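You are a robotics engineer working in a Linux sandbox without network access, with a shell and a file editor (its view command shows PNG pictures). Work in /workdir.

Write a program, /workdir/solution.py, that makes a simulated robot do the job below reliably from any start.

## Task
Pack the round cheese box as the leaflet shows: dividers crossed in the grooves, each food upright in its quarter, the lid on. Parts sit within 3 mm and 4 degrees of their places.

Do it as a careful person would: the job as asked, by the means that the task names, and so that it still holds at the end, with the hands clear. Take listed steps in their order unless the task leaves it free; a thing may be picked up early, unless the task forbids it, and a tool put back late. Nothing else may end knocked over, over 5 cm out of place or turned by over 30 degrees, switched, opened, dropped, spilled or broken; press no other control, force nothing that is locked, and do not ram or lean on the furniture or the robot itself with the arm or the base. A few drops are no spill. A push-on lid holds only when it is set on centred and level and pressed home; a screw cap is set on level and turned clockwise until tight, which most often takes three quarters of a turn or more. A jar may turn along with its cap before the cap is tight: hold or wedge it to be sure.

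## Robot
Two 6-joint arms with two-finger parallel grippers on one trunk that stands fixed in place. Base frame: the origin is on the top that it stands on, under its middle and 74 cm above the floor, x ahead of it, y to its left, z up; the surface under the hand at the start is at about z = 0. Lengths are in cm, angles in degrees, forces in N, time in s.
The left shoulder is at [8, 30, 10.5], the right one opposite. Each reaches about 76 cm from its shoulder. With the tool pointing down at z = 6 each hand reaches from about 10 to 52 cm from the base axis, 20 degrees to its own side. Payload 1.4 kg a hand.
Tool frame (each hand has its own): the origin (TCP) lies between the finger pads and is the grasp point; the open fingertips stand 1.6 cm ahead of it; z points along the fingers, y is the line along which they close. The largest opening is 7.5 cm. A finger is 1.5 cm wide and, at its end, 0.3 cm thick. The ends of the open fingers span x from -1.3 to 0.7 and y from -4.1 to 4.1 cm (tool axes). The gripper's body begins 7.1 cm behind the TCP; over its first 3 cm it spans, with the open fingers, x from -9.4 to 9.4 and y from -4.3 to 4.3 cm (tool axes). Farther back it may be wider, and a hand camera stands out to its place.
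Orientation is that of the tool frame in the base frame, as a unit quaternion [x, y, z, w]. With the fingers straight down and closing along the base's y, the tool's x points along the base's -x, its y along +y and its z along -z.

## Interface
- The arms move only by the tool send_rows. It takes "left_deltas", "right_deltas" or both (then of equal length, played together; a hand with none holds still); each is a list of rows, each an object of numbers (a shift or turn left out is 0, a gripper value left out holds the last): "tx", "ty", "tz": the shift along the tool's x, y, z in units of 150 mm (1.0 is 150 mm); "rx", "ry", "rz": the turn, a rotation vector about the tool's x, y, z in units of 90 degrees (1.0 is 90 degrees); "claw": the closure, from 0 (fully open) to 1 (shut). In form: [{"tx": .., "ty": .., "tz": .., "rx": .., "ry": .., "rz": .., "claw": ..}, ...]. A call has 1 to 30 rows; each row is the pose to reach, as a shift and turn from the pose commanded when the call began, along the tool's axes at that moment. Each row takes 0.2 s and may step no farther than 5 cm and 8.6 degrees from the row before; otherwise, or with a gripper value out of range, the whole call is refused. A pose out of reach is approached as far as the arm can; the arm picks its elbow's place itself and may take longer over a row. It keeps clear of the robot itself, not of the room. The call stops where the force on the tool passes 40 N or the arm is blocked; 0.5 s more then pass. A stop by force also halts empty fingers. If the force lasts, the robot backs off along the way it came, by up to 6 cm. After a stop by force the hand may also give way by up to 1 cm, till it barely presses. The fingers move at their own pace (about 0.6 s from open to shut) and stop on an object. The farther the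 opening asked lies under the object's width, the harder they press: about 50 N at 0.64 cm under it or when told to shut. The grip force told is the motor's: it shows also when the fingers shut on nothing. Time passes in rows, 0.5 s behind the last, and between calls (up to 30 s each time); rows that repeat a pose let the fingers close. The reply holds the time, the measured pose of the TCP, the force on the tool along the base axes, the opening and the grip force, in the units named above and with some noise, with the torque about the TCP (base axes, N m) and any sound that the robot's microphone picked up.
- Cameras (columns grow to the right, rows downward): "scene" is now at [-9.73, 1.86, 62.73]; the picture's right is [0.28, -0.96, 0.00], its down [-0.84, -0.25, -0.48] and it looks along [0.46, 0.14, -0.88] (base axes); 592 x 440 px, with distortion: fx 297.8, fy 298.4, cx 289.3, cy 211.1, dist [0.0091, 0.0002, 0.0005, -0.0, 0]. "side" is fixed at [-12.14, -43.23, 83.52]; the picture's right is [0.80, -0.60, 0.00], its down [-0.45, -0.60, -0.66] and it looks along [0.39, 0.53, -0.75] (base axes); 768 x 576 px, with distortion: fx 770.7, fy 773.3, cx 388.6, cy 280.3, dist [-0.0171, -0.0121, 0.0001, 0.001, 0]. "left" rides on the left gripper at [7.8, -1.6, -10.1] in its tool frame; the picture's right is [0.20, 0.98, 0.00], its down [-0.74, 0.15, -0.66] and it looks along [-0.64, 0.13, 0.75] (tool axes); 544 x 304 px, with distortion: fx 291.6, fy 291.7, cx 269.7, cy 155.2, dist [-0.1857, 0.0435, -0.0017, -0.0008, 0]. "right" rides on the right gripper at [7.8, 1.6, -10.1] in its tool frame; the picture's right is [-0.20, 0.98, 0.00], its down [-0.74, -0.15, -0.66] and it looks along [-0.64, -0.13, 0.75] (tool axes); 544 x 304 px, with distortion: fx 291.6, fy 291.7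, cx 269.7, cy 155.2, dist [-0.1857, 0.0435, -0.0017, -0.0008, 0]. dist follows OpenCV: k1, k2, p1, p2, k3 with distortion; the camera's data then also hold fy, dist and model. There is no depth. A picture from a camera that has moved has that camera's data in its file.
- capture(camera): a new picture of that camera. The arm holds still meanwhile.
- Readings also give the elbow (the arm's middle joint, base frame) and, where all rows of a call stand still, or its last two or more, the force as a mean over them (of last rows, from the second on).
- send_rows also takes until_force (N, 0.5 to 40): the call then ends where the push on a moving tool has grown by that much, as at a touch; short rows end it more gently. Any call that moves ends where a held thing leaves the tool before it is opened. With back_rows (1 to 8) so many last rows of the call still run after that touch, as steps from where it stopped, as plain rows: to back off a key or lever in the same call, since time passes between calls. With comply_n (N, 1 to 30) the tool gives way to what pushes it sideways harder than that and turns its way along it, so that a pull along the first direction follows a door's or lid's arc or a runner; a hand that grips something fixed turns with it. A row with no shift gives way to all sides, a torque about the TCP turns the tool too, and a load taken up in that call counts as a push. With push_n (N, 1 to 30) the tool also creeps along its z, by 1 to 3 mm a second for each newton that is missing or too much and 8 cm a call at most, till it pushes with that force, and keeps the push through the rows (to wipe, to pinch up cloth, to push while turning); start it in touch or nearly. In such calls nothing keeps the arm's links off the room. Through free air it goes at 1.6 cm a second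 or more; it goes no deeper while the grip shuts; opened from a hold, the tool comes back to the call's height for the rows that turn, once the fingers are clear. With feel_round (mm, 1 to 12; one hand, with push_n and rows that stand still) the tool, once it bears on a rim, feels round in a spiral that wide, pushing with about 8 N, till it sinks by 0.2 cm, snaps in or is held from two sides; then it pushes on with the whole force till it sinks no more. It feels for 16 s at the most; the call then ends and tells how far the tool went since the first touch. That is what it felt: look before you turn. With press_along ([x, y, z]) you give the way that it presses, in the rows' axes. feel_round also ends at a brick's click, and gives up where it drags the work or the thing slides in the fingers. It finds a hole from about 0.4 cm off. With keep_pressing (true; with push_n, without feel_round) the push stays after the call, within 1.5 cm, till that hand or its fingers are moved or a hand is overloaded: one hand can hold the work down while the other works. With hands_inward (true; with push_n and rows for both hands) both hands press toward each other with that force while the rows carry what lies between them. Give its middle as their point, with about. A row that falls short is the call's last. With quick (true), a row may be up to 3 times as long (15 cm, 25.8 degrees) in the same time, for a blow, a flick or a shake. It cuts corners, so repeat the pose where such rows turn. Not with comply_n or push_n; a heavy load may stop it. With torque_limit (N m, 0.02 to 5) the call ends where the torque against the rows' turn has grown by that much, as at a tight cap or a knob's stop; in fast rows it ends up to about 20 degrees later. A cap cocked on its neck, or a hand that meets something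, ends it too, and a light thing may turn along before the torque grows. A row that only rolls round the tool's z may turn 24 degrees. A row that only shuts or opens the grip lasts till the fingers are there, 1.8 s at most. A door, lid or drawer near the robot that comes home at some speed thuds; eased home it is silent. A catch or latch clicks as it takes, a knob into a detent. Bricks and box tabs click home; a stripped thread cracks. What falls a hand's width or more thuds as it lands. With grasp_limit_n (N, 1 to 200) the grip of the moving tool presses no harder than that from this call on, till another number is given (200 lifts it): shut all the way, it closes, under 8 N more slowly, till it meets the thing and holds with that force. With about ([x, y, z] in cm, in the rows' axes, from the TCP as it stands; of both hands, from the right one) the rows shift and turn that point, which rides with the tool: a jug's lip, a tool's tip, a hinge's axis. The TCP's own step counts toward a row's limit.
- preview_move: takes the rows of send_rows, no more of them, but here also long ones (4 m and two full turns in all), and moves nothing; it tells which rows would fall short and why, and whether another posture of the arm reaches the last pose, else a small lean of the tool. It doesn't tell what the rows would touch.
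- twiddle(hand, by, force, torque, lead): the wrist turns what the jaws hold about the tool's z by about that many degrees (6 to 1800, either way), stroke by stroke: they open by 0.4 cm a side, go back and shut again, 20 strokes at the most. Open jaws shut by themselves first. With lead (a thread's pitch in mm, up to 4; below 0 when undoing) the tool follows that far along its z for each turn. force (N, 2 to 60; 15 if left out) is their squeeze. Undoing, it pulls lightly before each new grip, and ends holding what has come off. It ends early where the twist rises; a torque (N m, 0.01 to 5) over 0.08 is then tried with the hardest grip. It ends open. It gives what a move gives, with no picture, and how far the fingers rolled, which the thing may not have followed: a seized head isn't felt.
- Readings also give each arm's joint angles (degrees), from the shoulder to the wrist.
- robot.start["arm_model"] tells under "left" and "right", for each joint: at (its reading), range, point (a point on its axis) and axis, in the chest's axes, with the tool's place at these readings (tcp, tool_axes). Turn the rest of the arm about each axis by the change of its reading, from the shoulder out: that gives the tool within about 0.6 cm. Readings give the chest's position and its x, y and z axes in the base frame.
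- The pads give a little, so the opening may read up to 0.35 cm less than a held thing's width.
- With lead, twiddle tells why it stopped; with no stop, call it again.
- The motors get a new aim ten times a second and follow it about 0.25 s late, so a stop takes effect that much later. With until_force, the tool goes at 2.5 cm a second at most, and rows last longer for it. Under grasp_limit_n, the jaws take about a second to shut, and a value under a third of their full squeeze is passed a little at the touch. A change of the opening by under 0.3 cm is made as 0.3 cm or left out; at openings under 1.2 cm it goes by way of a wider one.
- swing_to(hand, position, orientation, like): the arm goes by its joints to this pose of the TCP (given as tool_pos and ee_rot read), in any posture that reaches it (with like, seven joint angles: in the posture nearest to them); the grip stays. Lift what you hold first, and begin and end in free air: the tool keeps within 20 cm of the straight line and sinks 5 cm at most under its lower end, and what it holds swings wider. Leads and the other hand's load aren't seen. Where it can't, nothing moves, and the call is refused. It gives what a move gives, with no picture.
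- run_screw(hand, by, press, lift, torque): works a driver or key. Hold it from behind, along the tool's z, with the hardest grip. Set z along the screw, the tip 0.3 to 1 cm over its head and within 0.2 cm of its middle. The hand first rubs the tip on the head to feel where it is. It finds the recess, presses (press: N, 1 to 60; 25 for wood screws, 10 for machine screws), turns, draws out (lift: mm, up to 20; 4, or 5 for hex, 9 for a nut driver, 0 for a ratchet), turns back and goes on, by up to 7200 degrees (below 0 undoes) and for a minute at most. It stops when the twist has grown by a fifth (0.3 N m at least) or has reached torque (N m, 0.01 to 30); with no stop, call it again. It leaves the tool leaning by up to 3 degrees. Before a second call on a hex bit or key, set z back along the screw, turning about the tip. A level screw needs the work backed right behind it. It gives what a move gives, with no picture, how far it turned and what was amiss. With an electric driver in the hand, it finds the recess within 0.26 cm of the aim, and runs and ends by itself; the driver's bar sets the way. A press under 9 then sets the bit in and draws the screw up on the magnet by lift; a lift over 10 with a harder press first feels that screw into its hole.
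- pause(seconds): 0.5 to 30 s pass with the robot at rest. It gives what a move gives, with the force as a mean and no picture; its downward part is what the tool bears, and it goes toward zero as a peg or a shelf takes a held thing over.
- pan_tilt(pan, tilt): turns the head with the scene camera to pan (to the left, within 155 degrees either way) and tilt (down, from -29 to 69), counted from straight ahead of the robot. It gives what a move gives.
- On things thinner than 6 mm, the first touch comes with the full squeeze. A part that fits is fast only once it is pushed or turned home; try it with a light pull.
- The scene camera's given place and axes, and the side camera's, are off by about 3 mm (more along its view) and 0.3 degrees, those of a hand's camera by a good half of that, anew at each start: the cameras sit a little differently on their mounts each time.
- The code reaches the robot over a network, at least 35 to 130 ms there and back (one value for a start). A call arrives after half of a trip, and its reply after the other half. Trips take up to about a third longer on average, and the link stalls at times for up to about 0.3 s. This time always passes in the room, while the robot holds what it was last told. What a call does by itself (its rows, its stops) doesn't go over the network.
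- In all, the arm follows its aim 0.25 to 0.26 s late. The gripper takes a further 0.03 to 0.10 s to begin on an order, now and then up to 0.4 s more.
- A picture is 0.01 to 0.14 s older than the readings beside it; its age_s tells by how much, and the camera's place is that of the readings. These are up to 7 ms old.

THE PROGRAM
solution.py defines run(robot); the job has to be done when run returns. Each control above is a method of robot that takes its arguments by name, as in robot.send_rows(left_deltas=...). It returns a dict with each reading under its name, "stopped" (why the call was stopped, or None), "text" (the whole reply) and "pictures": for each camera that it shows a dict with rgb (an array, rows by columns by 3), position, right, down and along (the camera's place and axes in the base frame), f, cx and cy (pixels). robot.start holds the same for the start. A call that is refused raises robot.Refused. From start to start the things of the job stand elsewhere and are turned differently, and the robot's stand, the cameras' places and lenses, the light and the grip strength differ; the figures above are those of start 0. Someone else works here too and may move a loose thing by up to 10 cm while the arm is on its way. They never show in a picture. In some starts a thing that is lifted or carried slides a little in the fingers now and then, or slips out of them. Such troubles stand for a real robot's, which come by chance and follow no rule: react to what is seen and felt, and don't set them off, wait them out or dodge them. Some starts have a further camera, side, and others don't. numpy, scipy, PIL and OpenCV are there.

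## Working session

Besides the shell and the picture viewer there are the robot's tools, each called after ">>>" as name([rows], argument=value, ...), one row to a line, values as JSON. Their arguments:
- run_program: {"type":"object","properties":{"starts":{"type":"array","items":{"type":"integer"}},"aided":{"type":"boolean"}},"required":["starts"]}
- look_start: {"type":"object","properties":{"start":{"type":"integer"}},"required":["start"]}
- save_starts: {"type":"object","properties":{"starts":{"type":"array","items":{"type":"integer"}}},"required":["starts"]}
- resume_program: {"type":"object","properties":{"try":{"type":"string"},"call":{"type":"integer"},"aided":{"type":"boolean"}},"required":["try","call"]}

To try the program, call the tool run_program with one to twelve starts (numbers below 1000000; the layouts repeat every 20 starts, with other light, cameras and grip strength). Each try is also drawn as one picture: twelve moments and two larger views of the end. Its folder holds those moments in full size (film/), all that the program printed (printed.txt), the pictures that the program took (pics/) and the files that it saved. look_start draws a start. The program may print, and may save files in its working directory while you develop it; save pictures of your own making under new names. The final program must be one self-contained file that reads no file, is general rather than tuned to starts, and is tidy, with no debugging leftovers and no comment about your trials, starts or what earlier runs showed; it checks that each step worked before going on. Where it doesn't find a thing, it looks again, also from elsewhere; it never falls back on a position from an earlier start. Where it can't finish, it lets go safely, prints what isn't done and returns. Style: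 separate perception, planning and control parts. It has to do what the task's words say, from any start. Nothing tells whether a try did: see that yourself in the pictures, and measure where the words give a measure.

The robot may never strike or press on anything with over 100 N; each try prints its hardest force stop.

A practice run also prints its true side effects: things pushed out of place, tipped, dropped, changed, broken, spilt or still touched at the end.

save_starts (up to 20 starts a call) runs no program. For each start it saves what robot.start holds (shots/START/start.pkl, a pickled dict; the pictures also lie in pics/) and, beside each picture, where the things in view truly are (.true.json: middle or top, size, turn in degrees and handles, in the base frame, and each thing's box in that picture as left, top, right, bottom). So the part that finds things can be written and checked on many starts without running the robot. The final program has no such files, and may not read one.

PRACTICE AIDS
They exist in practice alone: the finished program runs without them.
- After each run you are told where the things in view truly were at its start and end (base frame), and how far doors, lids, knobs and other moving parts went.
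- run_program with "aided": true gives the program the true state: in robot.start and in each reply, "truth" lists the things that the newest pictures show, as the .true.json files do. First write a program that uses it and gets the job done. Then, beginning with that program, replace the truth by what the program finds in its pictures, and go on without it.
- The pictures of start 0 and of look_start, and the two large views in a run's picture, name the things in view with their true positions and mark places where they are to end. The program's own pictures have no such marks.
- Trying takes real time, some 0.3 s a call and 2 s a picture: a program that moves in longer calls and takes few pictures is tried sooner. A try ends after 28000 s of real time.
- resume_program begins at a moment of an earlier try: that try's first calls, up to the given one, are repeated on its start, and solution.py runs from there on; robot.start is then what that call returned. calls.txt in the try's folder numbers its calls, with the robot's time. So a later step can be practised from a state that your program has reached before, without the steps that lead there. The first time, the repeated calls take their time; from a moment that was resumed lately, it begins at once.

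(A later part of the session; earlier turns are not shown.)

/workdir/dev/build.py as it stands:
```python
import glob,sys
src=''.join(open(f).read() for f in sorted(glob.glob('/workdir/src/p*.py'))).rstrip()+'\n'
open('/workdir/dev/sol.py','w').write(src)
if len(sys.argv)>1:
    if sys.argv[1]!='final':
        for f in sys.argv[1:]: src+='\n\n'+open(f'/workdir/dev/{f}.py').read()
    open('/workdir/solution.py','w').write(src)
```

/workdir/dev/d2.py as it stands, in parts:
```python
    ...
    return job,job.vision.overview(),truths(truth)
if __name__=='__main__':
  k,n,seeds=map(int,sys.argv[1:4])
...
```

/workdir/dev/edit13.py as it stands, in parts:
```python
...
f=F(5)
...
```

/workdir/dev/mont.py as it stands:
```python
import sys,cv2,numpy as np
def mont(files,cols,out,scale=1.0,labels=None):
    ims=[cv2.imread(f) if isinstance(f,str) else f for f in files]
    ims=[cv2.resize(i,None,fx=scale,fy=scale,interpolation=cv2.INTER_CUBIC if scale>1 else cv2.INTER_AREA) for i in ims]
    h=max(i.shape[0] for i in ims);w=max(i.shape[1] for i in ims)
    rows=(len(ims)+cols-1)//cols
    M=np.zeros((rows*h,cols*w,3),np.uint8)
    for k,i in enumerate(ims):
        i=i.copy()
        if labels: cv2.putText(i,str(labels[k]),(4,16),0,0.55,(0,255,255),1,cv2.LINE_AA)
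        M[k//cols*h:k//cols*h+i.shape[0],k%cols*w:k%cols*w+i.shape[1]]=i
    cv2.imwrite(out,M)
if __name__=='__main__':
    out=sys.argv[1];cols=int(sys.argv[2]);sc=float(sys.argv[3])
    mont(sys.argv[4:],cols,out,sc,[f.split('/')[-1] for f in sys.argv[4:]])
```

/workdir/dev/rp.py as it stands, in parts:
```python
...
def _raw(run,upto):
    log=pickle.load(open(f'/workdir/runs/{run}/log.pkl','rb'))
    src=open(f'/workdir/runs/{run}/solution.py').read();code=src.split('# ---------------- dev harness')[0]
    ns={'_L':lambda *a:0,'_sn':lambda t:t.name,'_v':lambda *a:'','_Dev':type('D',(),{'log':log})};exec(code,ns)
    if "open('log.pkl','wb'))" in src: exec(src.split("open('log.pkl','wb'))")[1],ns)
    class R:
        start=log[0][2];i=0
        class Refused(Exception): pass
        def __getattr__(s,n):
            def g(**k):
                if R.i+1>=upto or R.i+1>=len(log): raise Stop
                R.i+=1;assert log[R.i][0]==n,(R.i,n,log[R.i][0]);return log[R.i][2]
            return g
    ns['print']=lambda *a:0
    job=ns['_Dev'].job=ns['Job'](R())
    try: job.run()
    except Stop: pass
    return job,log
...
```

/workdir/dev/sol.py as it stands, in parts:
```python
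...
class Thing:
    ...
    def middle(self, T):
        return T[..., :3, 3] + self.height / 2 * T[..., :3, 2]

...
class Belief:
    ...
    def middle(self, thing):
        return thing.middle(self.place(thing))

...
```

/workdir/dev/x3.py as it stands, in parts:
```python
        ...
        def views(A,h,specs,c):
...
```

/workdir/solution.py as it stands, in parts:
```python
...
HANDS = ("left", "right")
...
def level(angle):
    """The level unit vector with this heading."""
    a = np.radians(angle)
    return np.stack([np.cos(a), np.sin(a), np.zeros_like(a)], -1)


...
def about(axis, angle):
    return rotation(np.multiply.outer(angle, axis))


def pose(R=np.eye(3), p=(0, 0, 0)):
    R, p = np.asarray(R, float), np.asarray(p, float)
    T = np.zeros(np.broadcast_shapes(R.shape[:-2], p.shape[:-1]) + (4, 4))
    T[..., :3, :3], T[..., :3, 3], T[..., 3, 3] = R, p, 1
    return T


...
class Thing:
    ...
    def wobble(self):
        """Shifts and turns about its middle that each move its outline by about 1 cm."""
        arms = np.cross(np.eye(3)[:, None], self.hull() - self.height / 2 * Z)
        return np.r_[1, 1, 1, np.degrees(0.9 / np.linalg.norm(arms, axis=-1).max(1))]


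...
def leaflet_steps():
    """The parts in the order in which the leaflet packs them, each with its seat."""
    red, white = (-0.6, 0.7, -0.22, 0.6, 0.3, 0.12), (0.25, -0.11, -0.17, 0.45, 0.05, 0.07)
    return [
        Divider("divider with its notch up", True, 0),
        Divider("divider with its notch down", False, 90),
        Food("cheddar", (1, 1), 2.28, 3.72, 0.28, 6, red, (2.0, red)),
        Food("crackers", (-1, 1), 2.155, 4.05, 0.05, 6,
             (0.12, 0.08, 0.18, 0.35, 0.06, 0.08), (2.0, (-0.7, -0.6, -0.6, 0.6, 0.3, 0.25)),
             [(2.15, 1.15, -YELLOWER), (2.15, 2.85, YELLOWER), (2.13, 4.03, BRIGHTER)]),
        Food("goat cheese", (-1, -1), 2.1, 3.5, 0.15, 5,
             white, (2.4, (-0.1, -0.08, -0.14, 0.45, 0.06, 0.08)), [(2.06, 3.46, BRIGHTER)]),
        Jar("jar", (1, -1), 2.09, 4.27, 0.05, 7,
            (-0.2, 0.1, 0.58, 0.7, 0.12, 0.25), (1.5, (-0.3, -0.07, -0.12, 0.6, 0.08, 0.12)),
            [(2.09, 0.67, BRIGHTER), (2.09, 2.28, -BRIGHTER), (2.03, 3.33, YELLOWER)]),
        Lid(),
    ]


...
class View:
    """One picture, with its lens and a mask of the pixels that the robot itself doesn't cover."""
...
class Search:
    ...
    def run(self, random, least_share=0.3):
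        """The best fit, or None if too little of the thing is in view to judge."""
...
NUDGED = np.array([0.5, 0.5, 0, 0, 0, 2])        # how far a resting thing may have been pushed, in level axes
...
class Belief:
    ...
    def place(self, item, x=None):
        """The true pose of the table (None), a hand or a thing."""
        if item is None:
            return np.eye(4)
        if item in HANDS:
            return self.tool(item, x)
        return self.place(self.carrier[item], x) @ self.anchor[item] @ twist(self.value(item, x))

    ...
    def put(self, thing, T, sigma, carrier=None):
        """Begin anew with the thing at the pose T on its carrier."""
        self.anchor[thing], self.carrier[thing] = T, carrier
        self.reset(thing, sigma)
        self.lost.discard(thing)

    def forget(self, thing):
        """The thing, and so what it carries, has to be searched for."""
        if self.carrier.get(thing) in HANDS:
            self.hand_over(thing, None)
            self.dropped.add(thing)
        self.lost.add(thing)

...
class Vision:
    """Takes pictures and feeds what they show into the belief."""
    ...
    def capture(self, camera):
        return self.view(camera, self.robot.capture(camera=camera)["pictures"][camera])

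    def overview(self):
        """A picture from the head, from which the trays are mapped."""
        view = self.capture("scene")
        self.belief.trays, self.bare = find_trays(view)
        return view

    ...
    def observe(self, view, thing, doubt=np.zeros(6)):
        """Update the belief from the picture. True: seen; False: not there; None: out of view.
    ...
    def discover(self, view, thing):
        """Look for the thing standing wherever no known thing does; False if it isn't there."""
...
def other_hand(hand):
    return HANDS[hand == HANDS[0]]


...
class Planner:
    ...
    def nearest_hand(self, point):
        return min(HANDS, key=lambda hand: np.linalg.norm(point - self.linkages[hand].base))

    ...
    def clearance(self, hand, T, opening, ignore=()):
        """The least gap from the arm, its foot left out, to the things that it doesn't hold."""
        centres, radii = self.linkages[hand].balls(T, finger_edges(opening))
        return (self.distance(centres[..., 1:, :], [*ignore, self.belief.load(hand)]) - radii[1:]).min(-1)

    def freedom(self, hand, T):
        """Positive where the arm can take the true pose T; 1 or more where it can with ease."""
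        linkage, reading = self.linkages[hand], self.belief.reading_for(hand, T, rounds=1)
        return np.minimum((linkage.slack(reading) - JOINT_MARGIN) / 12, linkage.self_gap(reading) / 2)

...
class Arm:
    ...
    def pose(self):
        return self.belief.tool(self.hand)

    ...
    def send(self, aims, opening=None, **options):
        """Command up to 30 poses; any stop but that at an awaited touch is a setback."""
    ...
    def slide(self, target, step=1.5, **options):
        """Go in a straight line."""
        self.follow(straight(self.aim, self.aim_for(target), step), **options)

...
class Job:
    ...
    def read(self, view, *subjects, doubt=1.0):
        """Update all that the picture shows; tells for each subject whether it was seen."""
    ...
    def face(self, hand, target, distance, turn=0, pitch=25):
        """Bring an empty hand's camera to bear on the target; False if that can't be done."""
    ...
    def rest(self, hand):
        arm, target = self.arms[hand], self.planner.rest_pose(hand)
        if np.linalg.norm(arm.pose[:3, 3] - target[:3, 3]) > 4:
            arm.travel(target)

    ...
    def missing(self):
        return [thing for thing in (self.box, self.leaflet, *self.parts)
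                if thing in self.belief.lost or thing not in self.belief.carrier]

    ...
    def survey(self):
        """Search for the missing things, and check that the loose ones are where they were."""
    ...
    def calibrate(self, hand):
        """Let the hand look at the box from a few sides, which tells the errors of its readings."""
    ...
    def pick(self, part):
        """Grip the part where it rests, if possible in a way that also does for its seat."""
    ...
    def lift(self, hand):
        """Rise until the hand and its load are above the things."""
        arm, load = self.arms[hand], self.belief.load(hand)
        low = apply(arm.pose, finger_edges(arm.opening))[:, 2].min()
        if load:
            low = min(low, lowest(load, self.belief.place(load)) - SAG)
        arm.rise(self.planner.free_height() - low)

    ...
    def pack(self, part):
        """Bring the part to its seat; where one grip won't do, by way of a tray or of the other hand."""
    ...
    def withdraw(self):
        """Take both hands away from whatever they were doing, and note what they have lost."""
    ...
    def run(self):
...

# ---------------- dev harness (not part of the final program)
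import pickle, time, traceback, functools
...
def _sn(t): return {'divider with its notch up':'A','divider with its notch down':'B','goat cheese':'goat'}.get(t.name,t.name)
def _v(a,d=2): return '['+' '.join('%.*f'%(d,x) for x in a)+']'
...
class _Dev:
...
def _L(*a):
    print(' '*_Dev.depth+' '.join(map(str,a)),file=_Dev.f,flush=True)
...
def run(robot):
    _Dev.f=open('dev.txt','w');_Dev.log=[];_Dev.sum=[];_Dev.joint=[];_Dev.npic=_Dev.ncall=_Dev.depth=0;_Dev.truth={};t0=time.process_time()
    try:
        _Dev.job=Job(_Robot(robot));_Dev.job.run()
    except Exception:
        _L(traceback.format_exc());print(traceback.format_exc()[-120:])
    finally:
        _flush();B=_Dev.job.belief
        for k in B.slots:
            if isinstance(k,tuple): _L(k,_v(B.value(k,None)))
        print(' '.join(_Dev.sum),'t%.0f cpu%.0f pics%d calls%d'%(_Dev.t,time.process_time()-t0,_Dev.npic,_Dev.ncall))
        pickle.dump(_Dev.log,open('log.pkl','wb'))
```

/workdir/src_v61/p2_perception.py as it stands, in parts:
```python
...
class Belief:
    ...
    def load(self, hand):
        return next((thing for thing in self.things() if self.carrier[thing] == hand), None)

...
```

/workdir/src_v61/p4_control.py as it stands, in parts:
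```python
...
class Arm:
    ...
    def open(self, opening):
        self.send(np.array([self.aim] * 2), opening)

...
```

```bash
cd /workdir; sed -n 420,458p runs/024_start179/dev.txt | cut -c1-220; cat dev/mv.py; python - <<'E'
import pickle
log=pickle.load(open('/workdir/runs/024_start179/log.pkl','rb'))
for n,k,o in log[::-1]:
    if o.get('truth'):
        print(o['truth']);break
E
```

```text
      #146 t275 l 7 rows {'grasp_limit_n': 5} 1.0 rd [27.50 2.24 4.30]y-54.6 p20.6 r-0.8 F [-1 0 1] w 4.03 7.6  
      #147 t276 l 1 rows   rd [27.50 2.24 4.30]y-54.6 p20.6 r-0.8 F [0 -1 1] w 4.03 7.6  
   > slide [27.53 2.76 12.03]y-54.7 p19.9 r-0.2
    #148 t278 l 10 rows   rd [27.61 2.27 12.08]y-54.3 p20.8 r-0.9 F [2 -4 -1] w 3.1 0.1 stopped in row 9 (left hand): the held thing left the tool; the commanded pose is now the measured one 
    SETBACK the left hand was stopped: stopped in row 9 (left hand): the held thing left the tool; the commanded pose is now the measured one
> work
 > withdraw
 > survey
  > travel [-6.34 68.03 15.00]y108.0 p20.0 r0.0
   #149 t284 l 24 rows   rd [37.74 50.63 14.16]y32.1 p20.6 r-0.3 F [-5 -3 -3] w 0.0 33.1  
   #150 t289 l 23 rows   rd [-6.32 68.08 15.24]y108.3 p20.9 r-0.1 F [0 -0 -1] w 0.0 33.3  
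  PIC 59 scene #151
    obs goat ok n70 q0.71 c0.75 off [-0.25 0.20 -0.76] [5.6 2.4 0.0] est [25.59 9.28 2.71] tilt40.9 err [0.40 0.50 0.19] tilt91
    obs goat ok n70 q0.71 c0.75 off [-0.25 0.20 -0.76] [5.6 2.4 0.0] est [25.59 9.28 2.71] tilt40.9 err [0.40 0.50 0.19] tilt91
    LOCATE goat [32.21 3.36 2.67][-0.49 0.43 0.76] est [25.59 9.28 2.71] tilt40.9 err [0.40 0.50 0.19] tilt91
 > pack_food goat
  > pack goat
   > pick goat
    > examine goat
     PIC 60 scene #152
     > travel [33.32 10.53 14.21]y-105.5 p15.0 r0.0
      #153 t296 l 25 rows  0.0 rd [36.33 49.51 14.78]y-5.8 p14.6 r1.4 F [-1 -1 -1] w 7.5 0.0  
      #154 t302 l 24 rows  0.0 rd [33.25 10.34 14.39]y-105.8 p15.6 r0.2 F [2 -0 2] w 7.5 0.1  
     PIC 61 left #155
     > travel [28.25 0.91 12.73]y24.5 p10.0 r0.0
      #156 t306 l 16 rows  0.0 rd [28.38 6.76 13.98]y-34.1 p4.0 r-2.4 F [1 -1 -0] w 7.5 0.0  
      #157 t310 l 15 rows  0.0 rd [28.27 0.57 13.16]y24.8 p9.7 r-0.7 F [-1 2 -2] w 7.5 0.2  
     PIC 62 left #158
       obs lid FAIL n217 q0.37 c0.77 off [0.15 -0.14 -0.04] [-0.0 0.1 -0.1] est [-25.91 0.53 2.42] tilt0.1 err [0.06 -0.06 0.04] tilt0
     > travel [25.99 3.66 14.79]y-10.5 p10.0 r0.0
      #159 t313 l 10 rows  0.0 rd [25.84 3.22 14.90]y-10.3 p9.9 r-1.2 F [0 -1 1] w 7.5 0.1  
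     PIC 63 left #160
     > travel [28.91 10.14 14.03]y-70.5 p16.4 r0.0
      #161 t317 l 16 rows  0.0 rd [28.99 9.62 14.27]y-70.4 p17.3 r-0.2 F [0 -2 0] w 7.5 0.0  
     PIC 64 left #162
       obs goat FAIL n70 q0.45 c0.84 off [0.09 -0.16 -0.33] [-1.1 -1.1 -0.0] est [25.20 9.00 2.16] tilt8.3 err [0.01 0.22 -0.37] tilt91
       LOCATE goat False False
     SETBACK the goat cheese is not where it seemed to be
> work
import sys
from mont import mont
run=sys.argv[1];ids=[]
for a in sys.argv[4:]:
    ids+=list(range(int(a.split('-')[0]),int(a.split('-')[-1])+1))
mont(['/workdir/runs/%s/v%03d.jpg'%(run,i) for i in ids],int(sys.argv[2]),'/workdir/dev/m0.png',float(sys.argv[3]),ids)
[{'name': 'round cheese box', 'centre': [25.5, 29.5, 2.8], 'size': [17.4, 17.4, 5.6], 'yaw': -95.0, 'tilt': 0, 'foot_top_z': [0.0, 5.6]}, {'name': 'notched divider', 'centre': [25.4, 29.4, 2.7], 'size': [16.4, 0.4, 4.4], 'yaw': 85.0, 'tilt': 0, 'foot_top_z': [0.5, 4.9]}, {'name': 'notched divider', 'centre': [25.4, 29.4, 2.7], 'size': [16.4, 0.4, 4.4], 'yaw': -5.0, 'tilt': 180, 'foot_top_z': [0.5, 4.9]}, {'name': 'waxed cheddar truckle', 'centre': [28.3, 25.9, 2.4], 'size': [4.6, 4.6, 3.8], 'yaw': -81.0, 'tilt': 0, 'foot_top_z': [0.5, 4.3]}, {'name': 'cracker stack', 'centre': [28.9, 32.3, 2.6], 'size': [4.3, 4.3, 4.1], 'yaw': -2.0, 'tilt': 0, 'foot_top_z': [0.5, 4.6]}, {'name': 'herb goat cheese', 'centre': [31.9, 3.6, 2.5], 'size': [4.2, 4.2, 3.6], 'yaw': -65.0, 'tilt': 91, 'foot_top_z': [-0.4, 5.3]}, {'name': 'fig chutney jar', 'centre': [28.3, 11.7, 2.6], 'size': [4.2, 4.2, 4.3], 'yaw': -91.0, 'tilt': 0, 'foot_top_z': [0.4, 4.7]}, {'name': 'round box lid', 'centre': [28.5, 55.3, 2.4], 'size': [18.4, 18.4, 4.0], 'yaw': -98.0, 'tilt': 0, 'foot_top_z': [0.4, 4.4]}, {'name': 'lid tray', 'centre':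 [28.5, 55.3, 0.6], 'size': [22.0, 28.0, 1.1], 'yaw': -98.0, 'tilt': 0, 'foot_top_z': [0.0, 1.1]}, {'name': 'green napkin', 'centre': [17.9, 99.6, 2.0], 'corners': [[9.1, 93.4, 0.4], [27.3, 89.1, 0.1], [27.6, 104.2, 1.0], [15.0, 109.0, 1.1]], 'top_z': 6.4, 'own_corners': [[8.5, 95.9, 0.1], [13.8, 106.7, 0.1], [15.7, 103.2, 2.9], [27.3, 89.1, 0.1]], 'lies_open': 0.25}]
```

```bash
cd /workdir/dev; python mv.py 024_start179 2 0.9 61-64
```

```text
(no output)
```

View /workdir/dev/m0.png

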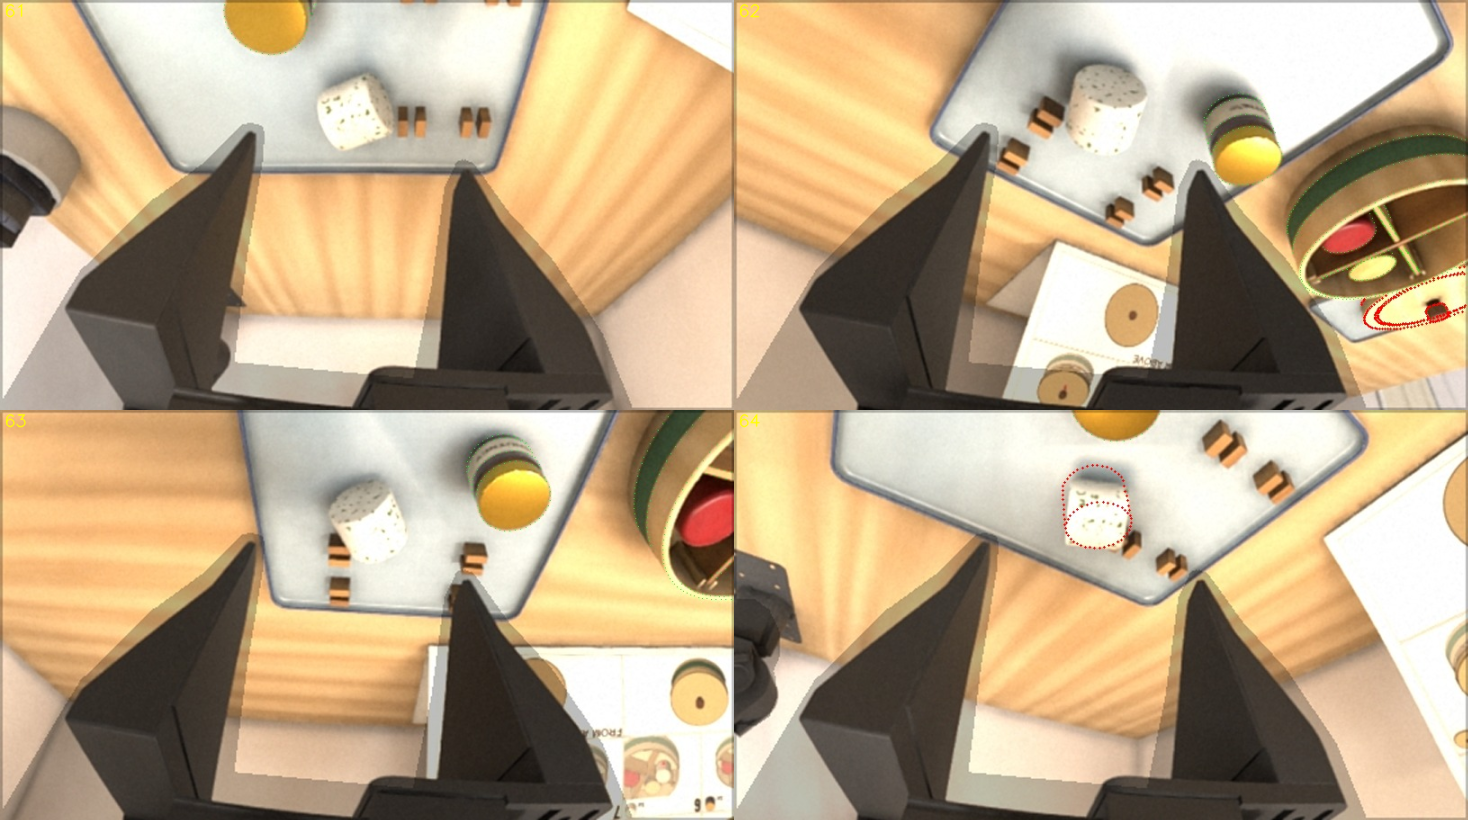

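```bash
cd /workdir/dev; mkdir -p /tmp/le; cat > le.py <<'E'
"dump every Vision.locate call of runs as an episode: python le.py RUN..."
import pickle,sys,copy,os,numpy as np,sol
class Stop(BaseException): pass
TN={'cheddar':'waxed cheddar truckle','crackers':'cracker stack','goat cheese':'herb goat cheese','jar':'fig chutney jar','lid':'round box lid'}
def dump(run):
    log=pickle.load(open(f'/workdir/runs/{run}/log.pkl','rb'))
    src=open(f'/workdir/runs/{run}/solution.py').read();code=src.split('# ---------------- dev harness')[0]
    ns={'_L':lambda *a:0,'_sn':lambda t:t.name,'_v':lambda *a:'','_Dev':type('D',(),{'log':log})};exec(code,ns)
    if "open('log.pkl','wb'))" in src: exec(src.split("open('log.pkl','wb'))")[1],ns)
    class R:
        start=log[0][2];i=0
        class Refused(Exception): pass
        def __getattr__(s,n):
            if n.startswith('__'): raise AttributeError
            def g(**k):
                if R.i+1>=len(log): raise Stop
                R.i+=1
                if log[R.i][0]!=n: print('diverged',R.i);raise Stop
                return log[R.i][2]
            return g
    ns['print']=lambda *a:0
    V=ns['Vision'];f=V.locate;v0=V.view;cnt=[0]
    def view(s,c,p):
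        v=v0(s,c,p);v.rgb=p['rgb'];return v
    V.view=view
    def g(s,views,part,spots,*a):
        truth=None
        for n,k,o in log[R.i::-1]:
            for x in o.get('truth') or []:
                if truth is None and (x['name']==TN.get(part.name)): truth=x
        J,vs,p=copy.deepcopy((job,views,part))
        for o in [J,J.belief,J.vision,J.planner,J.box,J.leaflet,*J.parts,*J.arms.values(),*J.belief.linkages.values(),*J.belief.trays,*getattr(J.belief,'racks',[]),*vs]:
            o.__class__=getattr(sol,type(o).__name__)
            if hasattr(o,'robot'): o.robot=None
        for k in ('_rnd','_todo','_cnt'): vars(J).pop(k,0)
        for v in vs: v.light=v.tone=v.burnt=None
        pickle.dump((J,vs,p,spots,truth),open(f'/tmp/le/{run}_{cnt[0]:02d}.pkl','wb'));cnt[0]+=1
        return f(s,views,part,spots,*a)
    V.locate=g
    job=ns['_Dev'].job=ns['Job'](R())
    try: job.run()
    except (Stop,Exception) as e: print(run,repr(e)[:80])
    print(run,cnt[0])
def load(fn):
    J,vs,p,spots,truth=pickle.load(open(fn,'rb'))
    for old,new in zip(J.parts,sol.leaflet_steps()): vars(old).update(vars(new))
    for v in vs:
        w=sol.View(v.camera,dict(rgb=v.rgb,f=v.focal[0],fy=v.focal[1],cx=v.centre[0],cy=v.centre[1],dist=v.distortion,position=[0,0,0],right=[1,0,0],down=[0,1,0],along=[0,0,1]))
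        for k,a in vars(w).items():
            if vars(v).get(k) is None: setattr(v,k,a)
    return J,vs,p,spots,truth
if __name__=='__main__':
    for r in sys.argv[1:]: dump(r)
E
python build.py >/dev/null; export OMP_NUM_THREADS=1; (python le.py 024_start179 024_start174 024_start177 024_start180 > /tmp/a.txt 2>&1 &) ; python le.py 023_start151 018_start123 018_start125 018_start131 020_start108 021_start111 2>&1 | tail -20; sleep 60; cat /tmp/a.txt; ls /tmp/le | wc -l
```

```text
023_start151 2
018_start123 2
018_start125 2
018_start131 2
020_start108 _End()
020_start108 8
021_start111 25
024_start179 26
024_start174 6
024_start177 2
024_start180 2
77
```

```bash
cd /workdir/dev; cat > lb.py <<'E'
import le,glob,sol,numpy as np,sys
from sol import *
for fn in sorted(glob.glob('/tmp/le/*.pkl')):
    J,vs,p,spots,t=le.load(fn)
    if t and isinstance(p,Food): print(fn[8:-4],p.name,len(vs),t['centre'],t['yaw'],t['tilt'],np.round(J.belief.middle(p),1),len(J.vision.mistaken))
E
python lb.py
```

```text
018_start123_00 jar 1 [35.0, -14.6, 2.5] -144.0 90 [ 32.9 -11.6  10.3] 0
018_start123_01 jar 5 [35.0, -14.6, 2.5] -144.0 90 [ 36.1 -14.4   1.9] 0
018_start125_00 cheddar 1 [24.2, -20.8, 2.3] -93.0 0 [ 24.3 -20.9   9.7] 0
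018_start125_01 cheddar 5 [24.2, -20.8, 2.3] -93.0 0 [ 24.5 -20.9   2. ] 0
018_start131_00 jar 1 [22.8, -11.2, 2.6] -85.0 0 [27.4 -6.3  2.5] 0
018_start131_01 jar 5 [22.8, -11.2, 2.6] -85.0 0 [ 22.9 -11.3   2.5] 0
020_start108_05 goat cheese 1 [26.8, -24.9, 2.2] -119.0 0 [ 31.8 -22.3   2.2] 0
020_start108_06 crackers 1 [27.6, -13.2, 2.5] -118.0 0 [ 23.5 -12.    2.4] 0
021_start111_21 goat cheese 1 [30.9, -15.4, 2.2] -91.0 0 [ 27.3 -16.4   2.1] 0
021_start111_22 crackers 1 [22.0, -5.5, 2.5] -90.0 0 [18.1 -6.8  2.5] 0
021_start111_23 cheddar 1 [22.2, -15.4, 2.3] -90.0 0 [ 18.5 -16.8   2.3] 0
023_start151_00 jar 1 [29.3, -5.8, 2.6] -93.0 0 [27.6 -6.4 10.5] 0
023_start151_01 jar 5 [29.3, -5.8, 2.6] -93.0 0 [29.7 -5.8  2.5] 0
024_start174_00 crackers 1 [21.1, -5.8, 2.5] -95.0 0 [20.7 -5.5 10.3] 0
024_start174_01 crackers 5 [21.1, -5.8, 2.5] -95.0 0 [20.6 -5.7  2.9] 0
024_start174_02 goat cheese 1 [21.5, -12.3, 2.2] -91.0 0 [ 29.2 -15.4   2.1] 0
024_start174_03 goat cheese 5 [21.5, -12.3, 2.2] -91.0 0 [ 20.6 -12.4   3. ] 0
024_start177_00 jar 1 [33.3, -16.6, 2.5] 153.0 90 [ 34.4 -11.8   2.6] 0
024_start177_01 jar 5 [33.3, -16.6, 2.5] 153.0 90 [ 33.8 -16.1   3.1] 0
024_start179_00 goat cheese 1 [31.9, 3.6, 2.5] -65.0 91 [28.2  1.9  9.9] 0
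024_start179_01 goat cheese 5 [31.9, 3.6, 2.5] -65.0 91 [32.2  3.4  2.7] 0
024_start179_02 goat cheese 1 [31.9, 3.6, 2.5] -65.0 91 [32.2  3.4  2.7] 1
024_start179_03 goat cheese 5 [31.9, 3.6, 2.5] -65.0 91 [38.6 14.8  2.9] 1
024_start179_04 goat cheese 1 [31.9, 3.6, 2.5] -65.0 91 [42.6 15.8  2.9] 1
024_start179_05 goat cheese 5 [31.9, 3.6, 2.5] -65.0 91 [38.1 14.7  3.4] 1
024_start179_06 goat cheese 1 [31.9, 3.6, 2.5] -65.0 91 [38.1 14.7  3.4] 2
024_start179_07 goat cheese 5 [31.9, 3.6, 2.5] -65.0 91 [38.8  3.1  2.2] 2
024_start179_08 goat cheese 1 [31.9, 3.6, 2.5] -65.0 91 [31.8  4.1  2.4] 2
024_start179_09 goat cheese 5 [31.9, 3.6, 2.5] -65.0 91 [30.5  3.5  4.1] 2
024_start179_10 goat cheese 1 [31.9, 3.6, 2.5] -65.0 91 [32.   3.9  2.3] 2
024_start179_11 goat cheese 5 [31.9, 3.6, 2.5] -65.0 91 [38.8  3.   2.4] 2
024_start179_12 goat cheese 1 [31.9, 3.6, 2.5] -65.0 91 [31.1  4.4  2.5] 2
024_start179_13 goat cheese 5 [31.9, 3.6, 2.5] -65.0 91 [38.2  3.1  2.9] 2
024_start179_14 goat cheese 1 [31.9, 3.6, 2.5] -65.0 91 [31.8  4.   2.5] 3
024_start179_15 goat cheese 5 [31.9, 3.6, 2.5] -65.0 91 [46.9 12.   4.7] 3
024_start179_16 goat cheese 1 [31.9, 3.6, 2.5] -65.0 91 [46.9 12.   4.7] 4
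024_start179_17 goat cheese 5 [31.9, 3.6, 2.5] -65.0 91 [47.  25.3  4. ] 4
024_start179_18 goat cheese 1 [31.9, 3.6, 2.5] -65.0 91 [47.  25.3  4. ] 5
024_start179_19 goat cheese 5 [31.9, 3.6, 2.5] -65.0 91 [38.7 -2.   2.3] 5
024_start179_20 goat cheese 1 [31.9, 3.6, 2.5] -65.0 91 [38.7 -2.   2.3] 6
024_start179_21 goat cheese 5 [31.9, 3.6, 2.5] -65.0 91 [31.8  3.5  2.1] 6
024_start179_22 goat cheese 1 [31.9, 3.6, 2.5] -65.0 91 [32.1  3.8  2.2] 6
024_start179_23 goat cheese 5 [31.9, 3.6, 2.5] -65.0 91 [31.9  3.7  2.1] 6
024_start179_24 goat cheese 1 [31.9, 3.6, 2.5] -65.0 91 [32.2  3.9  2. ] 6
024_start179_25 goat cheese 5 [31.9, 3.6, 2.5] -65.0 91 [31.8  3.9  2.2] 6
024_start180_00 jar 1 [28.0, -7.3, 2.6] -87.0 0 [28.  -6.9  9.8] 0
024_start180_01 jar 5 [28.0, -7.3, 2.6] -87.0 0 [28.5 -7.5  2.2] 0
```

```bash
cd /workdir/dev; cat build.py; cat > x10.py <<'E'
# data: drop each food tilted, record the views of it
import copy as _copy
class _End(Exception): pass
_v0=Vision.view
def _v1(s,c,p):
    v=_v0(s,c,p);v.rgb=p['rgb'];return v
Vision.view=_v1
def _dump(J,views,part,tag):
    rs=[(o,o.robot) for o in [J.vision,*J.arms.values()]]
    for o,_ in rs: o.robot=None
    K,vs,p=_copy.deepcopy((J,views,part))
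    for o,r in rs: o.robot=r
    for v in vs: v.light=v.tone=v.burnt=None
    def plain(o): return o
    class P(pickle.Pickler):
        def reducer_override(s,o):
            if isinstance(o,type) and o.__name__ in globals() and globals()[o.__name__] is o and o.__module__ not in ('builtins','numpy','collections','contextlib','itertools') and not o.__module__.startswith('scipy'):
                return eval,("__import__('sol').%s"%o.__name__,)
            return NotImplemented
    with open('ep_%s_%s.pkl'%(_sn(part),tag),'wb') as f: P(f).dump((K,vs,p,None,_Dev.truth[TN[part.name]]))
def _work(J):
    B=J.belief;J.survey()
    for hand in reversed(HANDS): J.calibrate(hand)
    r=np.random.default_rng(int(abs(B.reading['left'][0,3])*1000))
    for part in J.dividers: J.pack(part)
    for part in [J.foods[k] for k in r.permutation(4)]:
        try:
            J.survey();J.pick(part);hand=B.carrier[part];arm=J.arms[hand];J.lift(hand)
            for _ in range(30):
                T=arm.pose;mid=B.middle(part);T=pose(p=mid+r.normal(0,(1.5,1.5,0)))@pose(about(level(r.uniform(0,360)),r.uniform(25,55)))@pose(p=-mid)@T
                if J.planner.freedom(hand,T)>.3 and J.planner.clearance(hand,T,5)>1: arm.slide(T);break
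            _L('DROP',_sn(part),_v(B.middle(part)),_v(B.place(part)[:3,2]))
            arm.open(arm.span+.7);arm.send(np.array([arm.aim]*4));B.forget(part);J.lift(hand)
            for h in HANDS: J.rest(h)
            view=J.vision.overview();_dump(J,[view],part,'a')
            mid=np.array(_Dev.truth[TN[part.name]]['centre'])+r.normal(0,.5,3);_L('TRUTH',_Dev.truth[TN[part.name]])
            B.put(part,pose(p=mid-part.height/2*Z),0.3*part.wobble());J.doubtful.add(part)
            hand=J.planner.nearest_hand(mid);J.rest(other_hand(hand));views=[]
            for camera,turn in (("scene",None),(hand,-70),(hand,70),(hand,35),(hand,-25)):
                if camera=="scene" or J.face(hand,mid,26,turn,15-abs(turn)/7):
                    views.append(J.vision.capture(camera));J.read(views[-1])
            _dump(J,views,part,'b')
            J.face(hand,mid,16+part.radius,20,25);views.append(J.vision.capture(hand));J.read(views[-1]);_dump(J,views[-1:],part,'c')
        except Setback as e:
            _L('skip',e);J.withdraw()
    raise _End
def _survey(J):
    if J.missing() and not J.calibrated: return _sv(J)
    for h in HANDS: J.rest(h)
    v=J.vision.overview()
    for p in J.foods:
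        if p not in J.doubtful and J.vision.observe(v,p,3*NUDGED) is False: J.vision.discover(v,p)
_sv=Job.survey;Job.survey=_survey
Job.work=_work
E
python build.py harness x10; tail -3 ../solution.py
```

```text
import glob,sys
src=''.join(open(f).read() for f in sorted(glob.glob('/workdir/src/p*.py'))).rstrip()+'\n'
open('/workdir/dev/sol.py','w').write(src)
if len(sys.argv)>1:
    if sys.argv[1]!='final':
        for f in sys.argv[1:]: src+='\n\n'+open(f'/workdir/dev/{f}.py').read()
    open('/workdir/solution.py','w').write(src)
        if p not in J.doubtful and J.vision.observe(v,p,3*NUDGED) is False: J.vision.discover(v,p)
_sv=Job.survey;Job.survey=_survey
Job.work=_work
```

>>> run_program(starts=[179], aided=true)

```text
start 179: the program ran to its end; ended at 489 s after 208 calls; force stops 0; side effects: none; picture: runs/025_start179/film.png
truly, at the start (base frame, cm): round cheese box middle [25.5, 29.5, 2.8], turned -95.0 degrees; notched divider middle [35.7, 6.5, 2.6], turned -91.0 degrees; notched divider middle [40.1, 6.4, 2.6], turned -91.0 degrees; waxed cheddar truckle middle [19.3, 1.9, 2.3], turned -91.0 degrees; cracker stack middle [19.6, 11.9, 2.5], turned -91.0 degrees; herb goat cheese middle [28.0, 1.7, 2.2], turned -91.0 degrees; fig chutney jar middle [28.3, 11.7, 2.6], turned -91.0 degrees; round box lid middle [28.5, 55.3, 2.4], turned -98.0 degrees; picnic cheese box leaflet middle [57.1, 31.4, 13.3], turned -88.0 degrees; picnic tray middle [29.0, 6.7, 1.0], turned -91.0 degrees; lid tray middle [28.5, 55.3, 0.6], turned -98.0 degrees
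truly, at the end (base frame, cm): round cheese box middle [25.4, 29.5, 2.8], turned -95.0 degrees; notched divider middle [25.5, 29.5, 2.7], turned 85.0 degrees; notched divider middle [25.6, 29.5, 2.7], turned -5.0 degrees; waxed cheddar truckle middle [19.6, 2.1, 2.3], turned -92.0 degrees; cracker stack middle [18.4, 11.2, 2.5], turned -118.0 degrees; herb goat cheese middle [26.2, 0.8, 2.2], turned -95.0 degrees; fig chutney jar middle [30.3, 6.8, 2.6], turned -74.0 degrees; round box lid middle [28.5, 55.3, 2.4], turned -98.0 degrees; picnic tray middle [29.0, 6.7, 1.0], turned -91.0 degrees
e 2285, in run
    self.work()
    ~~~~~~~~~^^
  File "solution.py", line 2459, in _work
    raise _End
<run_path>._End

A 0.00/0.00/0.0 B 0.00/0.00/0.0 t489 cpu46 pics76 calls208
```

```bash
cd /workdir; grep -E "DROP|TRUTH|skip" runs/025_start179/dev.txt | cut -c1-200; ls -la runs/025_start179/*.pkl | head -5
```

```text
DROP jar [29.99 8.57 10.05] [-0.23 0.72 0.65]
TRUTH {'name': 'fig chutney jar', 'centre': [30.3, 6.8, 2.6], 'size': [4.2, 4.2, 4.3], 'yaw': -74.0, 'tilt': 0, 'foot_top_z': [0.4, 4.7]}
DROP crackers [20.18 10.38 10.58] [-0.67 0.38 0.64]
TRUTH {'name': 'cracker stack', 'centre': [18.4, 11.2, 2.5], 'size': [4.3, 4.3, 4.1], 'yaw': -118.0, 'tilt': 90, 'foot_top_z': [-0.4, 5.4]}
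DROP goat [27.24 2.62 9.93] [0.21 0.40 0.89]
TRUTH {'name': 'herb goat cheese', 'centre': [26.2, 0.8, 2.2], 'size': [4.2, 4.2, 3.6], 'yaw': -95.0, 'tilt': 0, 'foot_top_z': [0.4, 4.0]}
DROP cheddar [18.55 3.30 9.88] [-0.35 0.34 0.87]
TRUTH {'name': 'waxed cheddar truckle', 'centre': [19.6, 2.1, 2.3], 'size': [4.6, 4.6, 3.8], 'yaw': -92.0, 'tilt': 0, 'foot_top_z': [0.4, 4.2]}
-rw-r--r-- 1 agent agent  1223960 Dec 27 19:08 runs/025_start179/ep_cheddar_a.pkl
-rw-r--r-- 1 agent agent  3872595 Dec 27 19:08 runs/025_start179/ep_cheddar_b.pkl
-rw-r--r-- 1 agent agent   843697 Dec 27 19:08 runs/025_start179/ep_cheddar_c.pkl
-rw-r--r-- 1 agent agent  1224376 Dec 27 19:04 runs/025_start179/ep_crackers_a.pkl
-rw-r--r-- 1 agent agent  3873012 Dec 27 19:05 runs/025_start179/ep_crackers_b.pkl
```

```bash
cd /workdir/dev; sed -i 's/r.uniform(25,55)/r.uniform(52,80)/; s/range(30)/range(200)/' x10.py; python build.py harness x10
```

```text
(no output)
```

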